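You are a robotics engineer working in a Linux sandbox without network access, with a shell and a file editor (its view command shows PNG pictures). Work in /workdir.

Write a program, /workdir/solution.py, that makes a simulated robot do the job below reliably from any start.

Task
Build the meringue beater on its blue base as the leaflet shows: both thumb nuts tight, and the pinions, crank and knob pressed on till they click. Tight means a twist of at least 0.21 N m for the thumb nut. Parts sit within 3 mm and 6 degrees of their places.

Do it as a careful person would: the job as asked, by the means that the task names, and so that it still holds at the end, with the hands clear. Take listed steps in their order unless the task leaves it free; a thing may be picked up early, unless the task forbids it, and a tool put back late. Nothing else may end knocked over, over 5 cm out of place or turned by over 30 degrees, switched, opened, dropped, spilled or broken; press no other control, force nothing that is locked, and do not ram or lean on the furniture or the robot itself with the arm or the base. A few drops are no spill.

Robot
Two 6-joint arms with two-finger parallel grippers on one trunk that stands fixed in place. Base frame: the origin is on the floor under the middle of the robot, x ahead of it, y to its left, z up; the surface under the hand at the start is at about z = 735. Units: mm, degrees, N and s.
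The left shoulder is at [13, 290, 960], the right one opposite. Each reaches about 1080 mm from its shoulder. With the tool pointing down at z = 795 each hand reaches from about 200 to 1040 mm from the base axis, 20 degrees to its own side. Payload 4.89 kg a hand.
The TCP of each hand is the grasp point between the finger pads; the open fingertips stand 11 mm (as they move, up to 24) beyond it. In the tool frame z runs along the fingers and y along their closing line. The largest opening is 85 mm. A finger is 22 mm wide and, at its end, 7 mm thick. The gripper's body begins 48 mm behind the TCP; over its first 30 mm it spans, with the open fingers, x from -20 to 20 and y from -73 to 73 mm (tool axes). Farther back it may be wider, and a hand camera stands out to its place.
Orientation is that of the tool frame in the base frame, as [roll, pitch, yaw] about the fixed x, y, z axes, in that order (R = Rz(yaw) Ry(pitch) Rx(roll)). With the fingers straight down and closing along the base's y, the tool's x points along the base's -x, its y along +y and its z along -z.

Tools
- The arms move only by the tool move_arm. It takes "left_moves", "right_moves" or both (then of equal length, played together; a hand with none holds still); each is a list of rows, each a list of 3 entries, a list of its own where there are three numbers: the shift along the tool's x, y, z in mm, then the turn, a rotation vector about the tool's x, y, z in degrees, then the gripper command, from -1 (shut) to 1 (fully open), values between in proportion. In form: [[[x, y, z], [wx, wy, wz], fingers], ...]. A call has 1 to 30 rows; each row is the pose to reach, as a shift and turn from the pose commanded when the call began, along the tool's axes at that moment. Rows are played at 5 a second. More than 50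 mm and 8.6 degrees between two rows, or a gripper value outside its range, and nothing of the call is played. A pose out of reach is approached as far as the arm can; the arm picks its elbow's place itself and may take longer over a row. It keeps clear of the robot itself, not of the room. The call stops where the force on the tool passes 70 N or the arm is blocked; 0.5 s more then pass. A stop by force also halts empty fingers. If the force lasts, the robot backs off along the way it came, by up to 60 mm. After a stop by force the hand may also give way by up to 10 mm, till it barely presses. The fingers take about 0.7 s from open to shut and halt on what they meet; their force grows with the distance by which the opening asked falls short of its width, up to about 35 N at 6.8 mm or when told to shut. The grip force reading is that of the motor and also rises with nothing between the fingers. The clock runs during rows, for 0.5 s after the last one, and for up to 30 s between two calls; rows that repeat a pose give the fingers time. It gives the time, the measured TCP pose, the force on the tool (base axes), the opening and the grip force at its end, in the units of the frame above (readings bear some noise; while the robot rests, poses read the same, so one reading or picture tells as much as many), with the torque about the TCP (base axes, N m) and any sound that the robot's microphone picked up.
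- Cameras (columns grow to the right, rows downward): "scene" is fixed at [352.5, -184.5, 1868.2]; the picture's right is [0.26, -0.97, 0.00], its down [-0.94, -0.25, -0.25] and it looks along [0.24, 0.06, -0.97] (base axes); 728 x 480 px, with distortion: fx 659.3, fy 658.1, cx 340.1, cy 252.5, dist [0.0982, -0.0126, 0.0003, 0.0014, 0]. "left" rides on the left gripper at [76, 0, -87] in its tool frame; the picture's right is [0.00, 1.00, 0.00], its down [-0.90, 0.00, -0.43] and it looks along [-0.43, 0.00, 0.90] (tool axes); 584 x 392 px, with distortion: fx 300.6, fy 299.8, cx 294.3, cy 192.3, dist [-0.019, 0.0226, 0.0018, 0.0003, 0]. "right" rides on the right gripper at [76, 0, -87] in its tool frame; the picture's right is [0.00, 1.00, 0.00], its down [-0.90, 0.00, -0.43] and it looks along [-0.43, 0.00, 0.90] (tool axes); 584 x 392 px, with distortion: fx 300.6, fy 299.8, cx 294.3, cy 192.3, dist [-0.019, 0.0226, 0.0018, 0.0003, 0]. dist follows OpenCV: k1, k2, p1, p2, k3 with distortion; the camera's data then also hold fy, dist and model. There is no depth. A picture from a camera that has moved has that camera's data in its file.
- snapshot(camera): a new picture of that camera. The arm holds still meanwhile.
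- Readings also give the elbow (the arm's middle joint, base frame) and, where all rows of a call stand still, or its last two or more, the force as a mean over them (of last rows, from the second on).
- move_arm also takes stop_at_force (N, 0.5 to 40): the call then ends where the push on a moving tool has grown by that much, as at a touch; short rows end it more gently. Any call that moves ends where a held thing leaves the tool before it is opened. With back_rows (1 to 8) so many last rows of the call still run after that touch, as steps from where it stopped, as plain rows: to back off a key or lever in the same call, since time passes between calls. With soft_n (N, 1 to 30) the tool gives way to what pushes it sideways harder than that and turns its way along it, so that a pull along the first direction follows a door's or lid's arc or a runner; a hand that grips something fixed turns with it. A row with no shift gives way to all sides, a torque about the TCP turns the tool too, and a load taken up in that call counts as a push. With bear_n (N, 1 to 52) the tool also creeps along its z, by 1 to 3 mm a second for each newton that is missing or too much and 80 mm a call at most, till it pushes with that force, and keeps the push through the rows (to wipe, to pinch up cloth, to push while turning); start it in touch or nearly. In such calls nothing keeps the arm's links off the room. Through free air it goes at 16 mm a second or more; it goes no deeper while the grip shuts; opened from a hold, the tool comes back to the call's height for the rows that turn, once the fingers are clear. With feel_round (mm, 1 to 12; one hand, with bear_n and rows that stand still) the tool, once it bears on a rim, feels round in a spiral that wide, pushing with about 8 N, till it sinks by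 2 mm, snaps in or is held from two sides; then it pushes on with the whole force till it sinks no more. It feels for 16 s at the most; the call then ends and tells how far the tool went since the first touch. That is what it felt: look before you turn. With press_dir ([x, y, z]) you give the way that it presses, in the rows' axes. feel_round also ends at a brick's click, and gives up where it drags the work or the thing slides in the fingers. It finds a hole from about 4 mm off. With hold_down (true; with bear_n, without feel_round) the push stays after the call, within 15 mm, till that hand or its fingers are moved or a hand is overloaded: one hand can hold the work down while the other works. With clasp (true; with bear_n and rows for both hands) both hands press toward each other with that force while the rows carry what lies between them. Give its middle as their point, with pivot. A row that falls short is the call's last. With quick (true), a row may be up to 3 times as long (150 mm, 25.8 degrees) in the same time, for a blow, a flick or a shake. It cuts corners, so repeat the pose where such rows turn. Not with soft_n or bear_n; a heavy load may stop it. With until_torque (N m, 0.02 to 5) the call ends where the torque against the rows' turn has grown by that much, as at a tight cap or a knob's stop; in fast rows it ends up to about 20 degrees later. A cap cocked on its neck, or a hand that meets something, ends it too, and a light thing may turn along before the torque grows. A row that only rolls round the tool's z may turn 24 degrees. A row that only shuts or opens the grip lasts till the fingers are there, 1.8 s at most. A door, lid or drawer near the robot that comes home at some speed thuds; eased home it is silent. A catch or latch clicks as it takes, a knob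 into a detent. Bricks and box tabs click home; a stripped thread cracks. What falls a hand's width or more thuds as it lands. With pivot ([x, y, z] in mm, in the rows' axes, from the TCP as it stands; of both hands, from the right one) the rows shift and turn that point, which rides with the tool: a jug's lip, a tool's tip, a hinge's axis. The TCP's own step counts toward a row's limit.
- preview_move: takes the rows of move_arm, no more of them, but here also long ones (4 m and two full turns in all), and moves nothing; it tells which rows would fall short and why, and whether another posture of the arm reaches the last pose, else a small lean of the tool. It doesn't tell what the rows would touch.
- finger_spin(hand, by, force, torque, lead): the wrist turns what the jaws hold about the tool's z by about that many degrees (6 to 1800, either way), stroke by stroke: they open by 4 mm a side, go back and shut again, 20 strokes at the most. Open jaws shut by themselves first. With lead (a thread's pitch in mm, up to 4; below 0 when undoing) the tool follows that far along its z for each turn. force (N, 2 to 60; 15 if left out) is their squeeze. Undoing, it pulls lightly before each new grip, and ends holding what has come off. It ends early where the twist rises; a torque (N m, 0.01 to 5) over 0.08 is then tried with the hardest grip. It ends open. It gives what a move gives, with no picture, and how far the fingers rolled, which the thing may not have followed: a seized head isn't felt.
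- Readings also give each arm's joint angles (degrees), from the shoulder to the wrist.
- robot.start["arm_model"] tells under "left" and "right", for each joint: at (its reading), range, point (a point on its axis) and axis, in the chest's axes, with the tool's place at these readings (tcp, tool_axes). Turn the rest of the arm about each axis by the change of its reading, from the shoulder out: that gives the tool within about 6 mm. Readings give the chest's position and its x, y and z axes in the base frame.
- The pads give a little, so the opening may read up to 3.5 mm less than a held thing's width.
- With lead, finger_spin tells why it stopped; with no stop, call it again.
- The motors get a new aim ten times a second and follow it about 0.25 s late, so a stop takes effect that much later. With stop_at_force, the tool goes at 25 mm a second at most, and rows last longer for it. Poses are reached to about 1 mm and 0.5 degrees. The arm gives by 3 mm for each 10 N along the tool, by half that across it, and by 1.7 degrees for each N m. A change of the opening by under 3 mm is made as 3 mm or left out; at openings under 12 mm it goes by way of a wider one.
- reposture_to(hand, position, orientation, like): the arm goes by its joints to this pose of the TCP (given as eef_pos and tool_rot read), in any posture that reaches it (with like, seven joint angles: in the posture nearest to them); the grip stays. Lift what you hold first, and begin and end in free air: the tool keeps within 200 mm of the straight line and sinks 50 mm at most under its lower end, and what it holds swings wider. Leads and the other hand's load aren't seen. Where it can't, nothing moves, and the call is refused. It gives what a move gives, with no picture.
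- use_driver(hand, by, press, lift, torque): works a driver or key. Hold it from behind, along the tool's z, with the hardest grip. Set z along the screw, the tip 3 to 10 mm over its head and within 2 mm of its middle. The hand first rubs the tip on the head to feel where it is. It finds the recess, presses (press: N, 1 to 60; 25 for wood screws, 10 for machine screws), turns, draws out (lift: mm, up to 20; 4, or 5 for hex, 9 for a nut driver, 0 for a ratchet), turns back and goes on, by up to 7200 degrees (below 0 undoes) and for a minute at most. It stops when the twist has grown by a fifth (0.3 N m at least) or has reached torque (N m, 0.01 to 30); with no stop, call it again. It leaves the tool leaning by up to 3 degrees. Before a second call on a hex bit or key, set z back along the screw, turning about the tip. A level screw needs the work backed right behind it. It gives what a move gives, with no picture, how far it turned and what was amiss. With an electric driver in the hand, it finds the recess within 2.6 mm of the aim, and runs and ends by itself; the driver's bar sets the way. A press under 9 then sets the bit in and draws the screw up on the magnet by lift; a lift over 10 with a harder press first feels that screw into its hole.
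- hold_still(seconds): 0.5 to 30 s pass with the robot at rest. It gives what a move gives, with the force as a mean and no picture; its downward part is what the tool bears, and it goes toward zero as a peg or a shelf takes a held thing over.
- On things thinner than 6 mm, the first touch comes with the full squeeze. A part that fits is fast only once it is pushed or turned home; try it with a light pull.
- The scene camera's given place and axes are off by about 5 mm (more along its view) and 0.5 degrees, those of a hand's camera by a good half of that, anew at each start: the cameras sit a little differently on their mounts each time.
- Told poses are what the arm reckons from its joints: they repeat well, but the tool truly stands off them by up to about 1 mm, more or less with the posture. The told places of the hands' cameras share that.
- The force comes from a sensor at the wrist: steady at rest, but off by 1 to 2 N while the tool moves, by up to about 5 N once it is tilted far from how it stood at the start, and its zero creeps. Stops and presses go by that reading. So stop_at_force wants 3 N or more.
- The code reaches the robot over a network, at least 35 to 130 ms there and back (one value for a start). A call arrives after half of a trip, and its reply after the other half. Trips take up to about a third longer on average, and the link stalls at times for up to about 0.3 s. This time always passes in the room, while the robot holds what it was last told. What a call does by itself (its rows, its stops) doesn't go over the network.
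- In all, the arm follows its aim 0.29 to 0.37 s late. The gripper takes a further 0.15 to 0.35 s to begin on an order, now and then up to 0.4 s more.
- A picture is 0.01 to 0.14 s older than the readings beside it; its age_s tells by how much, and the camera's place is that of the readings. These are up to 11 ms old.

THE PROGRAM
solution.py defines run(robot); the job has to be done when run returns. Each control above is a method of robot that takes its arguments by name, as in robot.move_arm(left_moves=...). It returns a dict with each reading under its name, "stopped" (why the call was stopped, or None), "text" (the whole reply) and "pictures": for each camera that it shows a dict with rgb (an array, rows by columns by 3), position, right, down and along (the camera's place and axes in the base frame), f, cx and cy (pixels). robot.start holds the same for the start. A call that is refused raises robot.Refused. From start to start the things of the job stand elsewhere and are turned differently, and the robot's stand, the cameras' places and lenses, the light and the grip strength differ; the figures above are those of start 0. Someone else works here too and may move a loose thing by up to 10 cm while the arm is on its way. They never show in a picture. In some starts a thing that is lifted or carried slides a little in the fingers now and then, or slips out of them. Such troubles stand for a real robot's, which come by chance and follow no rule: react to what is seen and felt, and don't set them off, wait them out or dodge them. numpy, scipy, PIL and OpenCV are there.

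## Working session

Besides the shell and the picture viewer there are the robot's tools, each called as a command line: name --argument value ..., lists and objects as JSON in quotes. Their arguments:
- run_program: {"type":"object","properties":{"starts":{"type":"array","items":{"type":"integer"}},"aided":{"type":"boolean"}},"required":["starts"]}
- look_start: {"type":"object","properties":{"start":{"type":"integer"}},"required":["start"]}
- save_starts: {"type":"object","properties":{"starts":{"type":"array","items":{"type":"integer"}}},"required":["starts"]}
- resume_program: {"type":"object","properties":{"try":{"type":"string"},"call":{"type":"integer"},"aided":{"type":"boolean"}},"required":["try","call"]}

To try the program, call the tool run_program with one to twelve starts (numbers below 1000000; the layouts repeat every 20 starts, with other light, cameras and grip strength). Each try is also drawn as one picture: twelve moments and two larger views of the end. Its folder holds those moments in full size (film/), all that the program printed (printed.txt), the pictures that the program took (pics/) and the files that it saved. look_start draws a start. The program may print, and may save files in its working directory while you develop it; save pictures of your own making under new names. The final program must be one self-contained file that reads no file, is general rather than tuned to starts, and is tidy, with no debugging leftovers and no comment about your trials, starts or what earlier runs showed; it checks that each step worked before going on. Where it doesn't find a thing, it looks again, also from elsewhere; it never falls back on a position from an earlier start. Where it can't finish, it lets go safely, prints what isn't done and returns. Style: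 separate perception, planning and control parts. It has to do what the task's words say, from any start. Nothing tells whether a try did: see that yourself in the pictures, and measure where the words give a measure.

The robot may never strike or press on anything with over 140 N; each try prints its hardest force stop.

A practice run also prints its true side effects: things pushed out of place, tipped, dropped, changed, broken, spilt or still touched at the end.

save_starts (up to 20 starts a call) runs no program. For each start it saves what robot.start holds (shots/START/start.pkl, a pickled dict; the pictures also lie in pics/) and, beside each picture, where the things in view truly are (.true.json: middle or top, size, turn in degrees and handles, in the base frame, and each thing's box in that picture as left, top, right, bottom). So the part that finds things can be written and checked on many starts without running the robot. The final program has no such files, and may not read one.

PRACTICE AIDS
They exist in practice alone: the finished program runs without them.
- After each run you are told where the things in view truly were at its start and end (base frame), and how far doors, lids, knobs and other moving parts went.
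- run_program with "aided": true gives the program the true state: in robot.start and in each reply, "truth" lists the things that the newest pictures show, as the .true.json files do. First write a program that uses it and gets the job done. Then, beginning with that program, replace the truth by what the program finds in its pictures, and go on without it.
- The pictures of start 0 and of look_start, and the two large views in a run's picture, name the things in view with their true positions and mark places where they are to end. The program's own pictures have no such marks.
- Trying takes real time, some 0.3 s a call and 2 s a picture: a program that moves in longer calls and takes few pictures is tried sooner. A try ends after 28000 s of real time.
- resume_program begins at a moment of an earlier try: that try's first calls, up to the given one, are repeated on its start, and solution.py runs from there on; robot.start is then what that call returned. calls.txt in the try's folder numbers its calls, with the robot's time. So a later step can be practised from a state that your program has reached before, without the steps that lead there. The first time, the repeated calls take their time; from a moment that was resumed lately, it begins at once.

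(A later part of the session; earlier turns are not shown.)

```bash
cd /workdir && cat src/00_head.py src/10_geometry.py src/20_parts.py | head -c 29500
```

```text
"""Builds the meringue beater on its base, in the order of the leaflet."""

from contextlib import suppress
from copy import copy
from dataclasses import dataclass, field, replace
from functools import cached_property, lru_cache
from itertools import product

import cv2
import numpy as np
from scipy.ndimage import label, median_filter, minimum_filter1d
from scipy.spatial import ConvexHull
from scipy.spatial.transform import Rotation
# ----------------------------------------------------------------------------
# Geometry: poses are 4 x 4 matrices, lengths are mm, angles are degrees
# ----------------------------------------------------------------------------

UP = np.array([0.0, 0.0, 1.0])


def pose(position=(0, 0, 0), rotation=None):
    T = np.eye(4)
    T[:3, 3] = position
    if rotation is not None:
        T[:3, :3] = rotation
    return T


def turn(x=0.0, y=0.0, z=0.0):
    """The pose that turns by a rotation vector."""
    return pose(rotation=cv2.Rodrigues(np.radians([float(x), float(y), float(z)]))[0])


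def shift(x=0.0, y=0.0, z=0.0):
    return pose((x, y, z))


def inverse(T):
    return np.linalg.inv(T)


def apply(T, points):
    return np.asarray(points, float) @ T[:3, :3].T + T[:3, 3]


def rotation_vector(T):
    return Rotation.from_matrix(T[:3, :3]).as_rotvec(degrees=True)


def heading(T):
    """The direction of a pose's x axis, seen from above."""
    return np.degrees(np.arctan2(T[1, 0], T[0, 0]))


def tilt(T):
    """The angle between a pose's z axis and the vertical."""
    return np.degrees(np.arccos(np.clip(T[2, 2], -1, 1)))


def wrap(angle, period=360.0):
    return (angle + period / 2) % period - period / 2


def norm(v):
    return np.linalg.norm(v, axis=-1)


def unit(v):
    return v / (norm(v)[..., None] + 1e-12)


def about(point, T):
    """The motion T, carried out about the given point."""
    return shift(*point) @ T @ shift(*-np.asarray(point, float))


def blend(A, B, t):
    """The pose at fraction t of the straight way from A to B."""
    T = A @ turn(*(t * rotation_vector(inverse(A) @ B)))
    T[:3, 3] = (1 - t) * A[:3, 3] + t * B[:3, 3]
    return T


def circle(x, y, radius, count=72):
    a = np.linspace(0, 2 * np.pi, count, endpoint=False)
    return np.c_[x + radius * np.cos(a), y + radius * np.sin(a)]


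def rings(*corners):
    """Points on level circles about the z axis, given as (radius, z)."""
    return np.array([(x, y, z) for radius, z in corners for x, y in circle(0, 0, radius, 16)])


def rectangle(x0, y0, x1, y1):
    return np.array([(x0, y0), (x1, y0), (x1, y1), (x0, y1)], float)


def hull(*circles):
    """The convex outline round circles given as (x, y, radius)."""
    points = np.vstack([circle(*c) for c in circles])
    return points[ConvexHull(points).vertices]


def resample(outline, spacing):
    """Evenly spaced points of a closed, anticlockwise outline, and its directions there."""
    closed = np.vstack([outline, outline[:1]])
    sides = np.diff(closed, axis=0)
    run = np.r_[0, np.cumsum(norm(sides))]
    count = max(int(round(run[-1] / spacing)), 12)
    at = (np.arange(count) + 0.5) * run[-1] / count
    side = np.searchsorted(run, at) - 1
    along = unit(sides[side])
    return closed[side] + along * (at - run[side])[:, None], along


class Field:
    """The signed distance to a flat figure, tabulated on a grid."""

    def __init__(self, outline, holes=()):
        self.cell = max(0.2, np.ptp(outline, axis=0).max() / 600)
        self.corner = outline.min(0) - 6
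        self.size = np.ceil((outline.max(0) + 6 - self.corner) / self.cell).astype(int)
        inside = np.zeros(self.size[::-1], np.uint8)
        for figure, value in [(outline, 1)] + [(hole, 0) for hole in holes]:
            grid = np.round((figure - self.corner) / self.cell * 16).astype(np.int32)
            cv2.fillPoly(inside, [grid], value, shift=4)
        outward = cv2.distanceTransform(1 - inside, cv2.DIST_L2, 5)
        inward = cv2.distanceTransform(inside, cv2.DIST_L2, 5)
        self.table = (outward - np.maximum(inward - 1, 0)) * self.cell

    def __call__(self, u, v):
        u, v = (u - self.corner[0]) / self.cell, (v - self.corner[1]) / self.cell
        i, j = np.clip(u, 0, self.size[0] - 1), np.clip(v, 0, self.size[1] - 1)
        du, dv = np.abs(u - i) * self.cell, np.abs(v - j) * self.cell
        near = self.table[(j + 0.5).astype(int), (i + 0.5).astype(int)]
        return np.where(du + dv > 0, np.hypot(du, dv) + near * np.where(du * dv > 0, 0.6, 1.0), near)


class Shape:
    """A solid made of turned and of extruded pieces, with the edges that a camera sees of it."""

    def __init__(self, spacing=2.0):
        self.spacing = spacing
        self.pieces = []
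        self.cones = []
        self.lumps = []
        self.points = np.zeros((0, 3))
        self.tangents = np.zeros((0, 3))
        self.skin = np.zeros((0, 3))
        self.ribs = np.zeros((0, 3))    # points of short, vertical edges that show only from the side

    def line(self, outline, z, spacing=None):
        """Adds a closed, level edge."""
        flat, along = resample(outline, spacing or self.spacing)
        self.points = np.vstack([self.points, np.c_[flat, np.full(len(flat), z)]])
        self.tangents = np.vstack([self.tangents, np.c_[along, np.zeros(len(flat))]])
        return self

    def upright(self, x, y, z0, z1):
        """Adds a vertical edge."""
        z = np.arange(z0 + self.spacing / 2, z1, self.spacing)
        self.points = np.vstack([self.points, np.c_[np.full(len(z), x), np.full(len(z), y), z]])
        self.tangents = np.vstack([self.tangents, np.tile(UP, (len(z), 1))])
        return self

    def turned(self, profile, rims=(), sides=True, x=0.0, y=0.0, solid=True):
        """Adds a body of revolution. profile: (radius, z) corners, from the bottom round the
        outside to the top; rims: which of them show as circles; sides: whether its flanks show."""
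        profile = np.array(profile, float)
        if solid:
            mirrored = profile.copy()
            mirrored[profile[:, 0] == 0, 0] = -5
            self.pieces.append((Field(mirrored), (x, y), None))
        for r, z in profile[list(rims)]:
            self.line(circle(x, y, r), z)
        hoops = rings(*profile).reshape(-1, 16, 3) + (x, y, 0)
        if profile[:, 0].min() > 20:
            self.lumps += [hoops[:, [k - 1, k]].reshape(-1, 3) for k in range(16)]
        else:
            self.lumps += [np.vstack(pair) for pair in zip(hoops[:-1], hoops[1:])]
        for (r0, z0), (r1, z1) in zip(profile[:-1], profile[1:]):
            if sides and z1 - z0 >= 2.5:
                self.cones.append((x, y, r0, z0, r1, z1))
            for t in np.linspace(0, 1, int(np.hypot(r1 - r0, z1 - z0) / 6) + 2):
                r, z = r0 + t * (r1 - r0), z0 + t * (z1 - z0)
                ring = circle(x, y, r, int(r) + 4)
                self.skin = np.vstack([self.skin, np.c_[ring, np.full(len(ring), z)]])
        return self

    def extruded(self, outline, z0, z1, holes=(), edges=True, corners=False):
        """Adds a plate with round holes (x, y, radius)."""
        self.pieces.append((Field(outline, [circle(*hole) for hole in holes]), None, (z0, z1)))
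        for z in (z0, z1) if edges else ():
            for figure in [outline] + [circle(*hole) for hole in holes]:
                self.line(figure, z)
        for x, y in outline if corners else ():
            self.upright(x, y, z0, z1)
        rim = np.vstack([resample(outline, 6.0)[0], outline[:4]])
        self.lumps.append(np.vstack([np.c_[rim, np.full(len(rim), z)] for z in (z0, z1)]))
        for z in np.linspace(z0, z1, int((z1 - z0) / 6) + 2):
            self.skin = np.vstack([self.skin, np.c_[rim, np.full(len(rim), z)]])
        return self

    @cached_property
    def bounds(self):
        return self.skin.min(0), self.skin.max(0)

    @cached_property
    def corners(self):
        return np.array(list(product(*np.transpose(self.bounds))))

    @cached_property
    def middle(self):
        return (self.bounds[0] + self.bounds[1]) / 2

    @cached_property
    def size(self):
        return norm(self.bounds[1] - self.bounds[0])

    def distance(self, points, reach=np.inf):
        """The signed distance of points; beyond the given reach, only a lower bound of it."""
        low, high = self.bounds
        result = norm(np.maximum(np.maximum(low - points, points - high), 0))
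        near = result <= reach
        x, y, z = points[near].T
        best = np.full(len(x), np.inf)
        for field, axis, span in self.pieces:
            if axis is not None:
                d = field(np.hypot(x - axis[0], y - axis[1]), z)
            else:
                flat, high = field(x, y), np.maximum(span[0] - z, z - span[1])
                d = np.where((flat > 0) & (high > 0), np.hypot(flat, high), np.maximum(flat, high))
            best = np.minimum(best, d)
        result[near] = best
        return result

    def edges(self, eye):
        """Points and directions of all edges and silhouettes, for an eye in the shape's frame."""
        points, tangents = [self.points], [self.tangents]
        if abs(eye[2]) < norm(eye[:2]):
            points.append(self.ribs)
            tangents.append(np.tile(UP, (len(self.ribs), 1)))
        for x, y, r0, z0, r1, z1 in self.cones:
            dx, dy = eye[0] - x, eye[1] - y
            cosine = (r0 + (r1 - r0) / (z1 - z0) * (eye[2] - z0)) / max(np.hypot(dx, dy), 1e-6)
            if abs(cosine) >= 0.98:
                continue
            count = max(int((z1 - z0) / self.spacing), 1)
            t = ((np.arange(count) + 0.5) / count)[:, None]
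            for sign in (-1, 1):
                a = np.arctan2(dy, dx) + sign * np.arccos(cosine)
                low = np.array([x + r0 * np.cos(a), y + r0 * np.sin(a), z0])
                high = np.array([x + r1 * np.cos(a), y + r1 * np.sin(a), z1])
                points.append(low + t * (high - low))
                tangents.append(np.tile(unit(high - low), (count, 1)))
        return np.vstack(points), np.vstack(tangents)
# ----------------------------------------------------------------------------
# The things of the job. A part's frame has its origin under its axis, with z
# up, x along the line of the posts and y toward the back as it sits in the
# finished beater.
# ----------------------------------------------------------------------------

BENCH_Z = 735.0
PLATE_Z, DECK_Z = 14.8, 140.5       # the tops of the base's plate and of the deck
POST_X = 82.0
WHISK_X, WHISK_Y = 21.0, -12.0
GEAR_Y = 19.7
CRANK_THROW = 48.0
RACK_HOLE_X = 34.0
PAD_WIDTH, PAD_LENGTH, PAD_THICKNESS = 22.0, 37.5, 7.5
FULL_OPENING = 85.2


def fingertip(opening):
    """How far the fingertips stand beyond the TCP."""
    return float(np.interp(opening, [0, 10, 21, 32, 43, 54, 64, 75, 85.3],
                           [24.1, 24.4, 24.2, 23.4, 22.1, 20.2, 17.8, 14.6, 10.9]))


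@dataclass(eq=False)
class Grip:
    """A way to hold a part."""
    held: np.ndarray        # the part's pose in the tool frame
    point: tuple            # of the part, between the pads
    width: float
    opening: float          # of the jaws on the way in and out
    lean: float             # of the tool, from the part's axis
    risk: float

    def spun(self, held):
        """The same grip on a round part that is turned about its axis."""
        return replace(self, held=held, point=apply(inverse(held) @ self.held, self.point))

    def cramped(self):
        """Forms of it for where there is little room: barely open, or with the edges of the pads."""
        return [replace(self, held=shift(x) @ self.held, opening=self.width + 7, risk=self.risk + 8)
                for x in (0, 6, -6)]


def grips(point, width, depths, closing=90.0, room=16.0, flips=(0,), risk=0.0, aside=0.0, axis=np.eye(4)):
    """Grips on a point of a part. depths: for each lean, how far the point lies inside the fingertips.
    aside: how far it lies toward a leaning pad's lower corner. axis: turns the direction from which the leans count."""
    result = []
    for flip, (lean, depth) in product(flips, depths.items()):
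        for signed in sorted({lean, -lean}):
            tool = shift(*point) @ axis @ turn(z=closing - 90 + flip) @ turn(y=180 + signed)
            tool = tool @ shift(np.sign(signed) * aside, 0, depth - fingertip(width))
            result.append(Grip(inverse(tool), point, width, min(width + room, FULL_OPENING), lean, risk))
    return result


def pressing(height, y=0, opening=0):
    """The fingertips, upright on a part's top."""
    return grips((0, y, height), opening, {0: 0}, room=0)[0]


@dataclass(eq=False)
class Rest:
    """A way in which a part stays on the bench."""
    pose: np.ndarray        # above a point of the bench
    level: float            # the height at which its colour shows
    period: float = 360.0   # it looks the same after this turn; 0 where it is round
    risk: float = None      # of setting it down this way; None where that is never done
    depth: float = 1.0      # how far above `level` it adds to the coloured patch
    tips: tuple = (0,)      # it falls into this rest when let go at these angles about its x axis
    backdrop: float = 0.0   # known things up to this height may show behind it
    contrast: float = 1.0   # how much its colour counts against it where it shows round it


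@dataclass(eq=False)
class Kind:
    name: str
    shape: Shape
    colour: str
    rests: list
    sure: float             # the score from which a sighting of it is believed
    count: int = 1
    round: bool = False
    grips: list = field(default_factory=list)
    tumbles: list = field(default_factory=list)     # further rests, which it takes only by a fall
    turning: list = field(default_factory=list)     # further grips, good only for turning it over
    marks: dict = field(default_factory=dict)       # points just under its skin whose colours tell which way up it is
    drag: Grip = None                               # how it is slid away from where it cannot be taken
    patch: Shape = None                             # what shows its colour, where not all of it does
    leniency: float = 0.88                          # the share of `sure` that is enough in a close look

    @cached_property
    def landings(self):
        """All rests that a fall may end in: on the bench, on the base's plate or on the deck."""
        least = 0 if self.colour in ('blue', 'rough') else PLATE_Z
        return [replace(rest, pose=shift(z=floor) @ rest.pose, level=rest.level + floor, backdrop=max(floor, least) + 6)
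                for rest in self.rests + self.tumbles for floor in (0, PLATE_Z, DECK_Z)
                if apply(rest.pose, self.shape.skin)[:, 2].min() + floor > -3]


def lying(shape, roll):
    """The pose in which a shape rests on the bench once it is turned by `roll`."""
    x, y, _ = apply(roll, shape.middle)
    return shift(-x, -y, -apply(roll, shape.skin)[:, 2].min()) @ roll


def teeth(count, root, tip):
    middle = (root + tip) / 2
    tooth = np.array([(root, -1.58), (middle, -1.58), (tip, -0.8), (tip, 0.8), (middle, 1.58), (root, 1.58)])
    return np.vstack([tooth @ turn(z=360 * k / count)[:2, :2].T for k in range(count)])


def base_kind():
    shape = Shape(3.0).extruded(hull(*[(i * 80, j * 40, 26) for i in (1, -1) for j in (1, -1)]), 3, PLATE_Z)
    shape.turned([(52.4, 14.8), (55, 14.8), (55, 20.6), (52.4, 20.6)], rims=(1, 2, 3), sides=False)
    for x in (POST_X, -POST_X):
        shape.turned([(0, 14.8), (10, 14.8), (9, 20.7), (6.9, 20.7), (6.9, 132), (3.9, 132), (3.9, 186.8),
                      (2.8, 188), (0, 188)], rims=(1, 2, 4, 6), x=x)
    by_post = [grip for x, closing in product((POST_X, -POST_X), range(0, 180, 15))
               for grip in grips((x, 0, 42), 13.8, {44: 6}, closing, flips=(0, 180))]
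    return Kind('base', shape, 'blue', [Rest(pose(), 14, 180)], 1.15, grips=by_post)


def jar_kind():
    shape = Shape(3.0).turned([(0, 0), (49.5, 0), (50, 112), (47.5, 112), (47, 4), (0, 4)], sides=False)
    hoops = Shape()
    for z in (30.6, 55.6, 81.7, 110.5):
        shape.line(circle(0, 0, 49.5), z)
        hoops.turned(rectangle(47.5, z - 1.5, 50, z + 1.5))
    return Kind('jar', shape, 'glass', [Rest(pose(), 110.5, 0, 0)], 0.52, round=True,
                grips=grips((0, 48.1, 100), 4, {0: 14, 15: 14, 30: 14}, room=22, flips=(0, 180)),
                tumbles=[Rest(lying(shape, turn(y=90)), 97.5, depth=3)],
                turning=grips((0, 47, 100), 6, {45: 12}, room=20, flips=(0, 180)), patch=hoops)


def seal_kind():
    shape = Shape(2.5).turned([(45.5, 7), (50.5, 7), (50.5, 0), (53, 0), (53, 12), (45.5, 12)],
                              rims=(0, 3, 4, 5))
    return Kind('seal', shape, 'red', [Rest(pose(), 11, 0, 0, tips=(0, 70))], 1.05, round=True,
                grips=grips((0, 48.6, 9), 8.8, {0: 6.5, 15: 4.5}, room=13, flips=(0, 180)),
                tumbles=[Rest(lying(shape, turn(y=180)), 8, 0)],
                turning=grips((0, 48.6, 2), 8.8, {125: -2}, room=16, flips=(0, 180)))


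def deck_kind():
    outline = hull((POST_X, 0, 13), (-POST_X, 0, 13), (0, 0, 56.5))
    shape = Shape(2.5).extruded(outline, 0, 8, [(x, WHISK_Y, 17.5) for x in (WHISK_X, -WHISK_X)])
    for x in (POST_X, -POST_X):
        shape.turned([(5.7, 8), (10.5, 8), (10.5, 34), (5.7, 34)], rims=(1, 2, 3), x=x)
    shape.turned([(5.2, 8), (8.3, 8), (8.3, 18), (5.2, 18)], rims=(1, 2, 3), y=GEAR_Y)
    return Kind('deck', shape, 'blue', [Rest(pose(), 7, risk=0)], 1.15,
                grips=grips((0, WHISK_Y, 4), 14.5, {0: 2.5}, closing=0, room=9, flips=(0, 180))
                + grips((0, GEAR_Y, 14), 16.6, {0: 4.5, 20: 1}, flips=(0, 180), risk=6))


def whisk_kind():
    shape = Shape(1.5).turned([(0, 0), (6, 1), (13, 14), (15, 27), (13.7, 39), (3, 68), (0, 68)], sides=False)
    shape.turned([(0, 68), (2.5, 68), (2.5, 107.5), (15.3, 107.5), (16.6, 109), (16.6, 115.5), (20.1, 115.5),
                  (20.1, 118.3), (7, 118.3), (7, 123.3), (4, 123.3), (4, 138.6), (2.8, 140), (0, 140)],
                 rims=(3, 6, 7, 8, 9, 11))
    rests = [Rest(pose(), 117, 0, 15), Rest(lying(shape, turn(y=86.7)), 20, risk=1),
             Rest(lying(shape, turn(y=93)), 24)]
    overhanging = Rest(shift(z=6) @ turn(y=100) @ shift(z=-70), 4, depth=10)
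    return Kind('whisk', shape, 'grey', rests, 0.95, 2, True,
                grips((0, 0, 132), 8, {0: 7, 15: 6, 30: 3.8, 42: 1.9})
                + grips((0, 0, 88), 5, {87: 12, 107: 11}, risk=1), [overhanging])


def pinion_kind():
    outline = teeth(11, 7.7, 12.35)
    shape = Shape(0.8).extruded(outline, 0, 10, [(0, 0, 4.7)])
    shape.ribs = np.array([(x, y, z) for x, y in outline[norm(outline) > 12] for z in np.arange(0.4, 10, 0.8)])
    shape.turned([(4.7, 10), (8, 10), (8, 16), (4.7, 16)], rims=(2, 3))
    tumbles = [Rest(lying(shape, turn(y=180)), 15, 360 / 11),
               Rest(shift(z=-1.5) @ lying(shape, turn(y=90)), 6, risk=1, depth=14),
               Rest(shift(z=-1.4) @ lying(shape, turn(y=111)), 6, depth=14)]
    return Kind('pinion', shape, 'yellow', [Rest(pose(), 9, 360 / 11, 0, tips=(0, 20))], 0.6, 2, True,
                grips((0, 0, 7), 21, {0: 5, 15: 4, 30: 3.1, 42: 2.4}, aside=5.5), tumbles,
                grips((0, 0, 6), 21, {65: 0.5}) + grips((0, 0, 5), 21, {90: 5, 135: 2.5}))


def gear_kind():
    holes = [(x, y, 4.5) for x, y in circle(0, 0, 15.47, 6)]
    shape = Shape(1.2).extruded(teeth(30, 25.25, 28.9), 15.4, 24.2, holes)
    shape.turned([(0, 0), (4, 0), (4, 15.4), (0, 15.4)])
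    shape.turned([(0, 24.2), (5.5, 24.2), (5.5, 41.6), (3.53, 42.6), (3.53, 55), (2.5, 56), (0, 56)], rims=(1, 2, 4))
    rests = [Rest(pose(), 23, 60, 8), Rest(lying(shape, turn(y=31.8)), 8, risk=2, depth=26),
             Rest(lying(shape, turn(y=129)), 6, depth=42)]
    return Kind('gear', shape, 'red', rests, 0.6, round=True,
                grips=grips((0, 0, 35), 11, {0: 8.5, 15: 6, 30: 3.8}) + grips((0, 0, 41), 11, {85: 10}, risk=2),
                turning=grips((0, 0, 19.8), 54.5, {0: 4, 32: 6, 72: 5, 88: 5}))


def bridge_kind():
    outline = hull((POST_X, 0, 12.1), (-POST_X, 0, 12.1), (0, GEAR_Y, 15.8))
    shape = Shape(2.0).extruded(outline, 0, 6, [(POST_X, 0, 5.75), (-POST_X, 0, 5.75), (0, GEAR_Y, 6.4)])
    by_arm = [grip for side in (1, -1) for x, y, width, skew in ((45, 5.2, 38, 8), (88, 0, 25.4, 0))
              for grip in grips((side * x, y, 3), width, {0: 1.8}, 90 - side * skew, 12, (0, 180), risk=x / 10)]
    slanted = [grip for side in (1, -1)
               for grip in grips((side * 72, 1.4, 3), 28.2, {55: 2.3}, 90 - side * 8, 12, (0, 180), risk=12, aside=10)
               if side * grip.held[2, 0] < 0]
    return Kind('bridge', shape, 'grey', [Rest(shift(z=16), 21), Rest(pose(), 5, risk=0)], 1.25,
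                grips=grips((0, 11.7, 3), 47.6, {0: 5, 15: 3}, flips=(0, 180))
                + grips((0, 11.7, 3), 47.6, {0: 1.8}, flips=(0, 180), risk=2),
                turning=by_arm + slanted, drag=pressing(6, y=6))


def nut_kind():
    shape = Shape(1.0).turned([(3.9, 0), (7, 0), (7, 6), (13.8, 6), (13.8, 15.2), (13, 16), (3.9, 16)], rims=(3, 4, 6))
    tumbles = [Rest(lying(shape, turn(y=180)), 9, 0), Rest(lying(shape, turn(y=90)), 8, risk=1, depth=16),
               Rest(lying(shape, turn(y=40)), 6, depth=16)]
    marks = {'yellow': rings((5.5, 0.7), (6.3, 3)), 'grey': rings((6, 15.3), (11, 15.3), (10.5, 6.7), (13.1, 11))}
    return Kind('nut', shape, 'grey', [Rest(pose(), 15, 0, 0)], 1.15, 2, True,
                grips((0, 0, 11), 27.6, {0: 8, 15: 6, 30: 4}), tumbles,
                grips((0, 0, 11), 27.6, {45: 2.5, 90: 6}) + grips((0, 0, 6), 27.6, {135: 1.5}), marks)


def crank_kind():
    shape = Shape(1.0).turned([(4.4, 0), (10, 0), (10, 19), (8.6, 20), (0, 20)], rims=(0, 1, 2))
    shape.extruded(rectangle(8.7, -5.1, CRANK_THROW - 6.2, 5.1), 0, 7.8)
    shape.turned([(0, 0), (8, 0), (8, 9), (2.4, 9), (2.4, 26), (0, 26)], rims=(1, 2, 4), x=CRANK_THROW)
    sides = [Rest(lying(shape, turn(x=90 * s) @ turn(z=-2.4 * s)), 10, risk=1) for s in (1, -1)]
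    upright = grips((0, 0, 11), 20, {0: 8.5, 15: 6}, flips=(0, 180))
    slanted = grips((0, 0, 21.3), 20, {70: 4.8}, closing=0, room=12, flips=(0, 180), risk=1)
    endwise = [grip for side in (90, -90)
               for grip in grips((0, 0, 10), 20, {0: 7.5, 22: 4}, flips=(0, 180), risk=1, axis=turn(x=side))]
    inverted = Rest(shift(z=-1) @ lying(shape, turn(y=189)), 18, risk=2, depth=6)
    turning = (grips((23, 0, 4.5), 66, {90: 4, 127: 1}, closing=0, room=14, flips=(0, 180), aside=2.5)
               + grips((0, 0, 9), 20, {171: 4}, flips=(0, 180)))
    return Kind('crank', shape, 'grey', sides + [Rest(pose(), 7, risk=0, tips=(0, 22, -22))], 1.2,
                grips=upright + slanted + endwise, tumbles=[inverted], turning=turning, leniency=0.72)


def knob_kind():
    shape = Shape(1.0).turned([(3, 0), (8.3, 0), (8, 5.8), (11.65, 18), (12.5, 25), (10.5, 32.1), (5, 35.3), (0, 36)],
                              rims=(0, 1, 5))
    depths = {0: 12, 20: 9, 40: 4.6, 55: 6.5, 62: 6.5, 68: 8.3, 75: 8, 82: 10, 93: 9, 105: 7}
    return Kind('knob', shape, 'rough', [Rest(lying(shape, turn(y=81.5)), 13, risk=1), Rest(pose(), 25, 0, 3)],
                0.9, round=True, grips=grips((0, 0, 24), 25, depths))


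def rack_kind():
    shape = Shape(4.0).extruded(rectangle(-67.5, -38, 67.5, 38), 0, 7)
    shape.extruded(rectangle(-67.5, -26, 67.5, 26), 122, 130, [(x, 0, 17.7) for x in (RACK_HOLE_X, -RACK_HOLE_X)])
    for x in (-67.5, 60.5):
        shape.extruded(rectangle(x, -26, x + 7, 26), 7, 122, edges=False, corners=True)
    return Kind('rack', shape, 'grey', [Rest(pose(), 6, 180)], 0.95)


def block_kind():
    shape = Shape(2.0).extruded(rectangle(-23, -23, 23, 23), 0, 18, [(0, 0, 4.5)])
    return Kind('block', shape, 'wood', [Rest(pose(), 17, 90)], 1.15)


def bridge_rest_kind():
    shape = Shape(3.0).extruded(rectangle(-104, -15, 104, 27), 0, 5)
    for x in (-61, 49):
        shape.extruded(rectangle(x, -15, x + 12, 27), 5, 16)
    return Kind('bridge rest', shape, 'wood', [], np.inf)


def leaflet_kind():
    shape = Shape(8.0).extruded(rectangle(-210.5, 0, 210.5, 300), -3, 0)
    return Kind('leaflet', shape, 'foreign', [Rest(shift(z=4.5) @ turn(x=60), 4, depth=250, contrast=0.55)], 1.3)


BASE, JAR, SEAL, DECK, WHISK = base_kind(), jar_kind(), seal_kind(), deck_kind(), whisk_kind()
PINION, GEAR, BRIDGE, NUT = pinion_kind(), gear_kind(), bridge_kind(), nut_kind()
CRANK, KNOB, RACK, BLOCK = crank_kind(), knob_kind(), rack_kind(), block_kind()
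BRIDGE_REST, LEAFLET = bridge_rest_kind(), leaflet_kind()


@dataclass(eq=False)
class Body:
    """A thing and where it is believed to be."""
    kind: Kind
    pose: np.ndarray
    built_in: bool = False

    @property
    def middle(self):
        return apply(self.pose, self.kind.shape.middle)

    @property
    def loose(self):
        """Whether it is a part that still waits to be built in."""
        return bool(self.kind.grips) and not self.built_in

    def distance(self, points, reach=np.inf):
        return self.kind.shape.distance(apply(inverse(self.pose), points), reach)


@dataclass(eq=False)
class Step:
    """One part of the leaflet."""
    name: str
    kind: Kind
    seat: tuple             # of the part's origin, in the frame of the base
    rise: float             # this far above its seat it is still free of the beater
    slack: float = 2.5      # this far above its seat it may come to rest when lowered
    host: str = None        # the earlier part that it is centred on, where not the base
    probe: bool = False     # it would swing in the fingers if dragged, so it is tried at several spots instead
    push: float = 0.0       # with this force it is pushed down before it is let go
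    bed: Grip = None        # how it is pushed down afterwards, where it fits snugly
    press: Grip = None      # how it is pressed till it clicks
    screw: Grip = None      # how it is screwed tight


STEPS = [
    Step('jar', JAR, (0, 0, 15), 12),
    Step('seal', SEAL, (0, 0, 120), 14, 8, 'jar', bed=pressing(12, opening=FULL_OPENING)),
    Step('deck', DECK, (0, 0, 132), 63, 2.5, push=17),
    Step('left whisk', WHISK, (-WHISK_X, WHISK_Y, 24.5), 123, 3, 'deck'),
    Step('right whisk', WHISK, (WHISK_X, WHISK_Y, 24.5), 123, 3, 'deck'),
    Step('left pinion', PINION, (-WHISK_X, WHISK_Y, 148), 23, 5, 'left whisk', press=pressing(16)),
    Step('right pinion', PINION, (WHISK_X, WHISK_Y, 148), 23, 5, 'right whisk', press=pressing(16)),
    Step('drive gear', GEAR, (0, GEAR_Y, 134), 23, 3, 'deck'),
    Step('bridge', BRIDGE, (0, 0, 166), 31, 3),
    Step('left thumb nut', NUT, (-POST_X, 0, 172), 23, 11, screw=NUT.grips[0]),
    Step('right thumb nut', NUT, (POST_X, 0, 172), 23, 11, screw=NUT.grips[0]),
    Step('crank', CRANK, (0, GEAR_Y, 176), 21, 7, 'bridge', press=pressing(20)),
    Step('knob', KNOB, (CRANK_THROW, GEAR_Y, 185), 24, 8, 'crank', probe=True, press=pressing(36)),
]
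STEP_NAMED = {step.name: step for step in STEPS}


def finger_blocks(opening):
    """The corners, in the tool frame, of convex blocks that make up the fingers."""
    y, tip = opening / 2, fingertip(opening)
    pad = rectangle(y, tip - PAD_LENGTH, y + PAD_THICKNESS, tip)
    bone = rectangle(y + 6, tip - 40, y + 14, tip - 6)
    links = [(y - 1, tip - 42), (y + 14, tip - 37), (y + 34, tip - 45), (y / 2 + 54, -66), (y / 2 - 1, -66)]
    return [np.array([(x, side * u, v) for u, v in outline for x in (-half, half)])
            for outline, half in ((pad, PAD_WIDTH / 2), (bone, 8), (links, 19)) for side in (1, -1)]
```

```bash
cd /workdir && cat src/35_survey.py src/36_fallen.py
```

```text
# ----------------------------------------------------------------------------
# Perception, part 2: finding the bench and the things on it
# ----------------------------------------------------------------------------

CELL = 2.0
WHOLE_AREA = np.array([(200.0, -760.0), (1300.0, 760.0)])


def ramp(values, low, high):
    return np.clip((values - low) / (high - low), 0, 1)


@lru_cache(maxsize=8)
def colour_layers(picture):
    """How much each pixel has of each colour, judged against the colour of the bench's wood."""
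    red, green, blue = np.moveaxis(np.log(picture.image + 6) - wood_colour(picture), 2, 0)
    cool, fresh = blue - red - 0.16 * ramp(green, 0.25, 0.6), green - red     # sunlit wood looks paler
    blueness = ramp(cool, 0.55, 0.8)
    return {'blue': blueness, 'red': ramp(-fresh, 0.17, 0.3), 'yellow': ramp(fresh - 0.45 * cool, 0.07, 0.15),
            'grey': ramp(cool, 0.2, 0.38) * (1 - blueness), 'foreign': ramp(cool, 0.15, 0.3),
            'glass': picture.ridges / (picture.ridges + 10), 'wood': green, 'rough': green}


def wood_colour(picture):
    """The log colour of the bench in a picture: the median of its warmer pixels."""
    pixels = np.log(picture.image[::3, ::3][picture.unmasked[::3, ::3] > 0] + 6)
    cool, fresh = pixels[:, 2] - pixels[:, 0], pixels[:, 1] - pixels[:, 0]
    warm = (cool < -0.33) & (fresh > -0.45) & (np.abs(fresh - 0.42 * cool) < 0.1)
    return np.median(pixels[warm], axis=0) if warm.sum() > 300 else np.median(pixels, axis=0) + (0.2, 0, -0.3)


def colours_at(pictures, colour, points, bodies):
    """How much of a colour the pictures show at those of the points that they see."""
    return np.concatenate([picture.sample(colour_layers(picture)[colour], picture.project(points)[None])[0]
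                           [picture.visible(points, bodies)] for picture in pictures])


def colour_share(kind, T, pictures, others):
    """How much of the visible skin of a thing at T shows its colour; 1 for kinds that have no clear one."""
    if kind.colour in ('glass', 'rough'):
        return 1.0
    return np.mean([0, *colours_at(pictures, kind.colour, apply(T, kind.shape.skin), [Body(kind, T), *others])])


def likeness(kind, T, pictures, others):
    """The same, but by the colour that shows least where a kind has marks of several."""
    found = [colours_at(pictures, colour, apply(T, points), [Body(kind, T), *others])
             for colour, points in kind.marks.items()]
    return min([values.mean() for values in found if len(values) > 5] or [colour_share(kind, T, pictures, others)])


def cover(picture, points):
    """The pixels within the convex outline of points, with a narrow margin."""
    local = (points - picture.eye) @ picture.camera[:3, :3]
    local, data = local[local[:, 2] > 20], picture.data
    mask = np.zeros((picture.height, picture.width), np.uint8)
    if len(local) > 2:
        pixels = local[:, :2] / local[:, 2:] * (data['f'], data['fy']) + (data['cx'], data['cy'])
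        outline = cv2.convexHull(np.round(pixels).astype(np.int32))
        cv2.polylines(cv2.fillConvexPoly(mask, outline, 1), [outline], True, 1, 3)
    return mask > 0


class Overview:
    """Pictures laid together on level planes over an area of the bench. Rows run along y."""

    def __init__(self, pictures, low, high):
        self.pictures, self.corner = pictures, np.array(low, float)
        self.blocks = np.ceil((high - self.corner) / (4 * CELL)).astype(int)
        self.layers = [colour_layers(picture) for picture in pictures]
        self.heights = [np.where(picture.unmasked > 0, -100, 1000).astype(np.float32) for picture in pictures]

    def point(self, row, column):
        return self.corner + CELL * (np.array([column, row]) + 0.5)

    def confine(self, bench):
        """Leaves out the pixels that show what lies beyond the bench."""
        x, y = np.meshgrid(*np.linspace(bench.low + 15, bench.high - 15, 60).T)
        for picture, heights in zip(self.pictures, self.heights):
            heights[~cover(picture, np.c_[x.ravel(), y.ravel(), np.full(x.size, BENCH_Z)])] = 1000

    def hide(self, body):
        """Notes how high a known body stands at the pixels that show it."""
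        for (picture, heights), lump in product(zip(self.pictures, self.heights), body.kind.shape.lumps):
            if body.kind is not JAR:
                points = apply(body.pose, lump)
                pixels = cover(picture, points)
                heights[pixels] = np.maximum(heights[pixels], points[:, 2].max() - BENCH_Z)

    def plane(self, colour, level, backdrop=0.0):
        """The mean of a colour over the pictures at a height, and where any picture shows that plane.
        What shows against known things taller than the backdrop does not count."""
        x, y = np.meshgrid(*(self.corner[i] + 4 * CELL * (np.arange(self.blocks[i]) + 0.5) for i in (0, 1)))
        points = np.dstack([x, y, np.full_like(x, BENCH_Z + level)])
        tallest = 200 if level > backdrop + 60 else backdrop        # high planes pass in front of most things
        total, weights = 0.0, 1e-6
        for picture, layers, heights in zip(self.pictures, self.layers, self.heights):
            sight = picture.eye - points
            worth = (400 / norm(sight)) ** 2 * unit(sight)[..., 2].clip(0, 1) ** 2
            worth *= sight @ picture.camera[:3, 2] < 0
            pixels, worth = (cv2.resize(grid.astype(np.float32), None, fx=4, fy=4)
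                             for grid in (picture.project(points), worth))
            behind = picture.sample(heights, pixels, cv2.INTER_NEAREST)
            free = picture.contains(pixels) & (behind < tallest)
            values = picture.sample(layers[colour], pixels)
            if colour == 'wood':
                values = off_grain(values)
            elif colour == 'rough':
                values, free = against_grain(values), cv2.erode(free.astype(np.uint8), np.ones((5, 3), np.uint8))
            total, weights = total + worth * free * values, weights + worth * free
        return (total / weights).astype(np.float32), weights > 0.02

    def colour_at(self, colour, points):
        """How well the pictures that have a table of points in view agree that they are of a colour."""
        total, count = 0.4 * np.log(0.05), 0.4
        for picture, layers, heights in zip(self.pictures, self.layers, self.heights):
            pixels = picture.project(points)
            behind = picture.sample(heights, pixels, cv2.INTER_NEAREST)
            free = picture.contains(pixels) & (BENCH_Z + behind < points[..., 2] + 3)
            total, count = total + free * np.log(0.08 + picture.sample(layers[colour], pixels)), count + free
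        return np.exp(total / count)


def off_grain(brightness):
    """How far the brightness departs from that of the wood's grain, which runs down the columns."""
    coarse = cv2.resize(brightness, None, fx=1, fy=0.25, interpolation=cv2.INTER_AREA)
    grain = cv2.resize(median_filter(coarse, size=(15, 1)), brightness.shape[::-1])
    return np.clip((brightness - grain) / 0.2, -1, 1)


def against_grain(brightness):
    """How much the brightness changes along the wood's grain."""
    return ramp(np.abs(cv2.Sobel(brightness, cv2.CV_32F, 0, 1)) / (8 * CELL), 0.004, 0.02)


@dataclass
class Bench:
    """The corners of the bench's top. Walls may stand at its sides and its back."""
    low: np.ndarray
    high: np.ndarray

    def to_edge(self, points):
        return np.minimum(points[..., :2] - self.low, self.high - points[..., :2]).min(-1)

    def to_walls(self, points):
        return np.minimum(points[..., 1] - self.low[1], (self.high - points[..., :2]).min(-1)) + 8


def find_bench(overview):
    foreign, seen = overview.plane('foreign', 0)
    wood = seen & (foreign < 0.5)
    limits = []
    for axis in (0, 1):
        kept = wood.sum(axis) > 0.2 * seen.sum(axis)
        runs, _ = label(kept)
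        inside = np.flatnonzero(runs == np.bincount(runs, wood.sum(axis) * kept).argmax())
        limits.append(inside[[0, -1]])
    return Bench(*(overview.point(row, column) for column, row in zip(*limits)))


@lru_cache(maxsize=None)
def stencil(kind, rest):
    """Weights that add up the colour on a resting thing and take off the colour round it."""
    halo = 9.0 if kind.colour == 'rough' else 0.0
    reach = norm(apply(rest.pose, kind.shape.skin)[:, :2]).max() + halo + 12
    span = np.arange(-int(reach / CELL), int(reach / CELL) + 1) * CELL
    x, y = np.meshgrid(span, span)
    body = Body(replace(kind, shape=kind.patch or kind.shape), rest.pose)
    gap = np.min([body.distance(np.c_[x.ravel(), y.ravel(), np.full(x.size, rest.level + dz)], 1.0)
                  for dz in np.linspace(-2, rest.depth, 3 + int(rest.depth / 4))], 0)
    apart = cv2.distanceTransform((gap >= 0.4).reshape(x.shape).astype(np.uint8), cv2.DIST_L2, 5) * CELL
    inside, around = apart <= halo / 2, (apart > halo + 2.5) & (apart < halo + 9)
    return (inside / inside.sum() - rest.contrast * around / around.sum()).astype(np.float32)


def candidates(overview, kind, rest, count):
    """Poses at which the colours suggest a thing that rests in the given way, with their scores."""
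    plane, _ = overview.plane(kind.colour, rest.level, rest.backdrop)
    weights = stencil(kind, rest)
    middle = (len(weights) - 1) / 2
    step = np.clip(np.degrees(3.5 / middle), 4, 20)
    turns = np.arange(0, rest.period, step) if rest.period > 60 else [0]
    best, angle = np.full((2, *plane.shape), -1, np.float32), np.zeros((2, *plane.shape))
    for degrees in turns:
        turned = cv2.warpAffine(weights, cv2.getRotationMatrix2D((middle, middle), -degrees, 1), weights.shape)
        score, half = cv2.filter2D(plane, -1, turned, borderType=cv2.BORDER_REPLICATE), int(degrees >= 180)
        angle[half][score > best[half]] = degrees
        best[half] = np.maximum(best[half], score)
    found, apart = [], max(9, int(middle / 2.5))
    for _ in range(count):
        half, row, column = np.unravel_index(best.argmax(), best.shape)
        T = shift(*overview.point(row, column), BENCH_Z) @ turn(z=angle[half, row, column]) @ rest.pose
        found.append((float(best.max()), T))
        best[half, max(row - apart, 0):row + apart + 1, max(column - apart, 0):column + apart + 1] = -1
    return found


def nearest_pictures(pictures, body, others, count=3):
    """The pictures that show most of a body."""
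    skin = apply(body.pose, body.kind.shape.skin[::len(body.kind.shape.skin) // 40 + 1])
    worth = np.array([picture.visible(skin, others).mean() / norm(picture.eye - body.middle) for picture in pictures])
    return [pictures[i] for i in np.argsort(-worth)[:count] if worth[i] > 0.25 * worth.max()]


def resting_freedom(kind, T):
    """How far a thing that rests on the bench may be off a pose. A lying whisk may be propped up."""
    return np.array([4, 4, 1, 3, 3, 6] if kind is WHISK and tilt(T) > 20 else [4, 4, 0.15, 0.1, 0.1, 6])


def settle(kind, T, pictures, others, radius=6.0, turns=(0,), spins=(0,)):
    """The pose near T at which a thing on the bench best fits the pictures, and its support."""
    fits = []
    for guess in search(kind, T, pictures, others, radius, turns, spins, keep=2):
        fitted = fit([Body(kind, guess)], pictures, resting_freedom(kind, T), others) @ guess
        fits.append((support(kind, fitted, pictures, others), fitted))
    return max(fits, key=lambda result: result[0])


def overlaps(body, others):
    """Whether a body would lie in another one, not just on it, or under the leaning leaflet."""
    body = Body(body.kind, shift(z=2.5) @ body.pose)
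    for other in others:
        if other.kind is LEAFLET and other.distance(body.middle + np.outer(np.arange(0, 270, 10), UP)).min() < 14:
            return True
        for a, b in ((body, other), (other, body)):
            if (b.distance(apply(a.pose, a.kind.shape.skin), 0) < 0.5).mean() > 0.12:
                return True
    return False


def doubts(kind, rest):
    """How far off its colours may place a resting thing: a radius, level turns, and spins about its axis."""
    if kind.colour == 'rough':
        return 10, np.arange(0, rest.period or 1, 20), (0,)
    if rest.period <= 60:
        return 6, np.arange(0, rest.period or 1, 4), (0,)
    if kind is GEAR:
        return 8, np.arange(-40, 41, 8), np.arange(0, 60, 4)
    if kind in (PINION, NUT):
        return 6, np.arange(0, 360, 15), np.arange(0, kind.rests[0].period or 1, 8)
    span = np.degrees(16 / (len(stencil(kind, rest)) * CELL))
    return 6, np.linspace(-span, span, 5), (0,)


def detect(overview, kind, others):
    """Scores and poses of things of this kind that the pictures may show, the best first."""
    rough = [(score, T, rest) for rest in kind.rests for score, T in candidates(overview, kind, rest, 6)]
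    rough = sorted((item for item in rough if not overlaps(Body(kind, item[1]), others)), key=lambda item: -item[0])
    found = []
    for score, T, rest in rough[:8]:
        pictures = nearest_pictures(overview.pictures, Body(kind, T), others)
        if not pictures or score < 0.5 * rough[0][0] and sum(total > kind.sure for total, _ in found) >= kind.count:
            continue
        backing, T = settle(kind, T, pictures, others, *doubts(kind, rest))
        found.append((score + backing, T))
    return sorted(found, key=lambda item: -item[0])


def front_evidence(base, pictures, others):
    """Above zero where the white FRONT label shows on the base's -y side, below zero on the other."""
    x, y = (grid.ravel() for grid in np.meshgrid(np.arange(-36, 36.1, 1.5), np.arange(58, 62.6, 1.5)))
    evidence = 0.0
    for side in (-1, 1):
        points, contrasts = apply(base.pose, np.c_[x, side * y, np.full(len(x), 15.0)]), []
        for picture in pictures:
            seen = picture.visible(points, [base] + others)
            red = np.log(picture.sample(picture.image, picture.project(points)[None])[0, :, 0] + 6)
            text, plain = red[seen & (np.abs(x) < 14)], red[seen & (np.abs(x) > 21)]
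            if min(len(text), len(plain)) > 30:
                contrasts.append(text.mean() - np.median(plain))
        evidence -= side * (np.median(contrasts) - 0.12 if contrasts else 0)
    return evidence
# ----------------------------------------------------------------------------
# Perception, part 3: finding a part that has fallen
# ----------------------------------------------------------------------------


def coloured_points(overview, kind, others):
    """Points of the space over an overview, outside the known bodies, that show a kind's colour."""
    spans = [np.arange(0, length, 5.0) for length in (*(4 * CELL * overview.blocks), 200)]
    points = np.stack(np.meshgrid(*spans), -1).reshape(len(spans[1]), -1, 3) + (*overview.corner, BENCH_Z + 3)
    points = points[overview.colour_at(kind.colour, points) > 0.4]
    for other in others:
        points = points[other.distance(points, 2) > 2]
    return points


def coloured_poses(overview, kind, points):
    """Distinct poses, the best first, in which a thing's skin shows its colour; climbed to from random ones."""
    random, shape = np.random.default_rng(0), kind.shape
    skin = shape.skin[random.permutation(len(shape.skin))[:70]] - shape.middle

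    def scores(turns, middles):
        placed = middles[:, None] + skin @ turns.transpose(0, 2, 1)
        return (overview.colour_at(kind.colour, placed) - (placed[..., 2] < BENCH_Z - 2)).mean(1)

    turns = Rotation.from_quat(random.normal(size=(6000, 4))).as_matrix()
    middles = random.choice(points, 6000) - (turns @ random.choice(skin, 6000)[..., None])[..., 0]
    best = np.argsort(-scores(turns, middles))[:120]
    for stride in shape.size * np.geomspace(0.12, 0.015, 9):
        steps = random.normal(size=(2, 120, 30, 3)) * (np.arange(30) > 0)[:, None] * stride
        turns = Rotation.from_rotvec(steps[0].reshape(-1, 3) * 2.5 / shape.size).as_matrix() @ turns[best].repeat(30, 0)
        middles = middles[best].repeat(30, 0) + steps[1].reshape(-1, 3) / 2
        found = scores(turns, middles)
        best = found.reshape(120, 30).argmax(1) + 30 * np.arange(120)
    poses, axes = [], slice(2 if kind.round else 0, 3)
    for index in sorted(best, key=lambda index: -found[index]):
        T = pose(middles[index], turns[index])
        if all(norm((T - kept)[:3, 3]) > shape.size / 4 or np.abs((T - kept)[:3, axes]).max() > 0.2 for kept in poses):
            poses.append(T)
    return [T @ shift(*-shape.middle) for T in poses]


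def slanted(kind, T):
    """A pose, and those near it in which the thing lies aslant, with one side on something else."""
    low, high = kind.shape.bounds
    x, y = np.degrees(np.arcsin(np.minimum(15 / (high - low)[1::-1], 0.4)))
    floor = apply(T, kind.shape.skin)[:, 2].min()
    floor = floor if floor > BENCH_Z + 2 * PLATE_Z else BENCH_Z
    poses = [T @ about(kind.shape.middle, turn(*angles)) for angles in ((x, 0), (-x, 0), (0, y), (0, -y))]
    return [T] + [shift(z=floor - apply(guess, kind.shape.skin)[:, 2].min()) @ guess for guess in poses]


def fit_freely(kind, T, pictures, others):
    """The support and the pose near T that fit the pictures best. The support is docked for the freedom of
    the fit, the more so the smaller the thing is, and where nothing is known to hold it up."""
    T = search(kind, T, pictures, others, 6)[0]
    T = fit([Body(kind, T)], pictures, np.array([4, 4, 5, 5, 5, 6]), others, (6, 4, 3, 2, 1.5, 1.5)) @ T
    skin = apply(T, kind.shape.skin)
    held_up = any(other.distance(skin, 3).min() < 2.5 for other in others)
    impossible = skin[:, 2].min() < BENCH_Z - 2 or overlaps(Body(kind, T), others)
    return support(kind, T, pictures, others) - (3 if held_up else 10) / kind.shape.size - impossible, T


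def best_fit(kind, fits, pictures, others):
    """Of supports and poses, the likeness, support and pose that edges and colours bear out best."""
    return max(((likeness(kind, T, pictures, others), backing, T) for backing, T in fits),
               key=lambda option: option[0] / 2 + option[1])


def detect_anyhow(overview, kind, others):
    """The score and pose of a thing of this kind in any pose at all, if its edges clearly bear that out."""
    points = coloured_points(overview, kind, others)
    guesses = [(T, nearest_pictures(overview.pictures, Body(kind, T), others))
               for T in (coloured_poses(overview, kind, points)[:12] if len(points) else ())]
    fits = [fit_freely(kind, T, pictures, others) for T, pictures in guesses if len(pictures) > 1]
    colour, backing, T = best_fit(kind, fits, overview.pictures, others) if fits else (0, 0, None)
    return [(colour + backing, T)] if backing > 0.38 else []


def borne(body, others):
    """Whether a body rests on the bench, or on or by a part of the beater."""
    floor = apply(body.pose, body.kind.shape.skin)[:, 2].min()
    under = np.array([[*body.middle[:2], floor - 3]])
    return floor < BENCH_Z + 2 or any(other.distance(under)[0] < body.kind.shape.size / 4
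                                      for other in others if other.built_in)


def detect_landed(overview, kind, others):
    """Scores and poses of things that lie any way up on the bench or the beater, flat or aslant."""
    rough = [(score, Body(kind, T), rest) for rest in kind.landings for score, T in candidates(overview, kind, rest, 4)]
    rough = [item for item in rough if borne(item[1], others)]
    found = []
    while rough and len(found) < 4:
        score, first, _ = max(rough, key=lambda item: item[0])
        here = [item for item in rough if norm(item[1].middle - first.middle) < 10 + kind.shape.size / 3]
        rough = [item for item in rough if item not in here and item[0] > 0.25 * score]
        pictures = nearest_pictures(overview.pictures, first, others)
        if pictures:
            fits = [settle(kind, body.pose, pictures, others, *doubts(kind, rest))
                    for _, body, rest in sorted(here, key=lambda item: -item[0])[:9]]
            fits = sorted(fits, key=lambda option: option[0] + likeness(kind, option[1], pictures, others) / 2)[-2:]
            fits += [fit_freely(kind, guess, pictures, others) for _, T in fits for guess in slanted(kind, T)]
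            colour, backing, T = best_fit(kind, fits, pictures, others)
            backing = min(backing, support(kind, T, nearest_pictures(overview.pictures, Body(kind, T), others), others))
            found.append((min(score + 0.2 * bool(kind.marks), colour + 0.2, 6 * backing) + backing, T))
    return found


def detect_fallen(overview, kind, others):
    """Scores and poses, the best first, of things of a kind that has fallen."""
    found = [(score, T) for score, T in detect_landed(overview, kind, others) if not overlaps(Body(kind, T), others)]
    if kind.colour not in ('glass', 'rough') and all(score < kind.sure + 0.2 for score, _ in found):
        found += detect_anyhow(overview, kind, others)
    return sorted(found, key=lambda item: -item[0])
```

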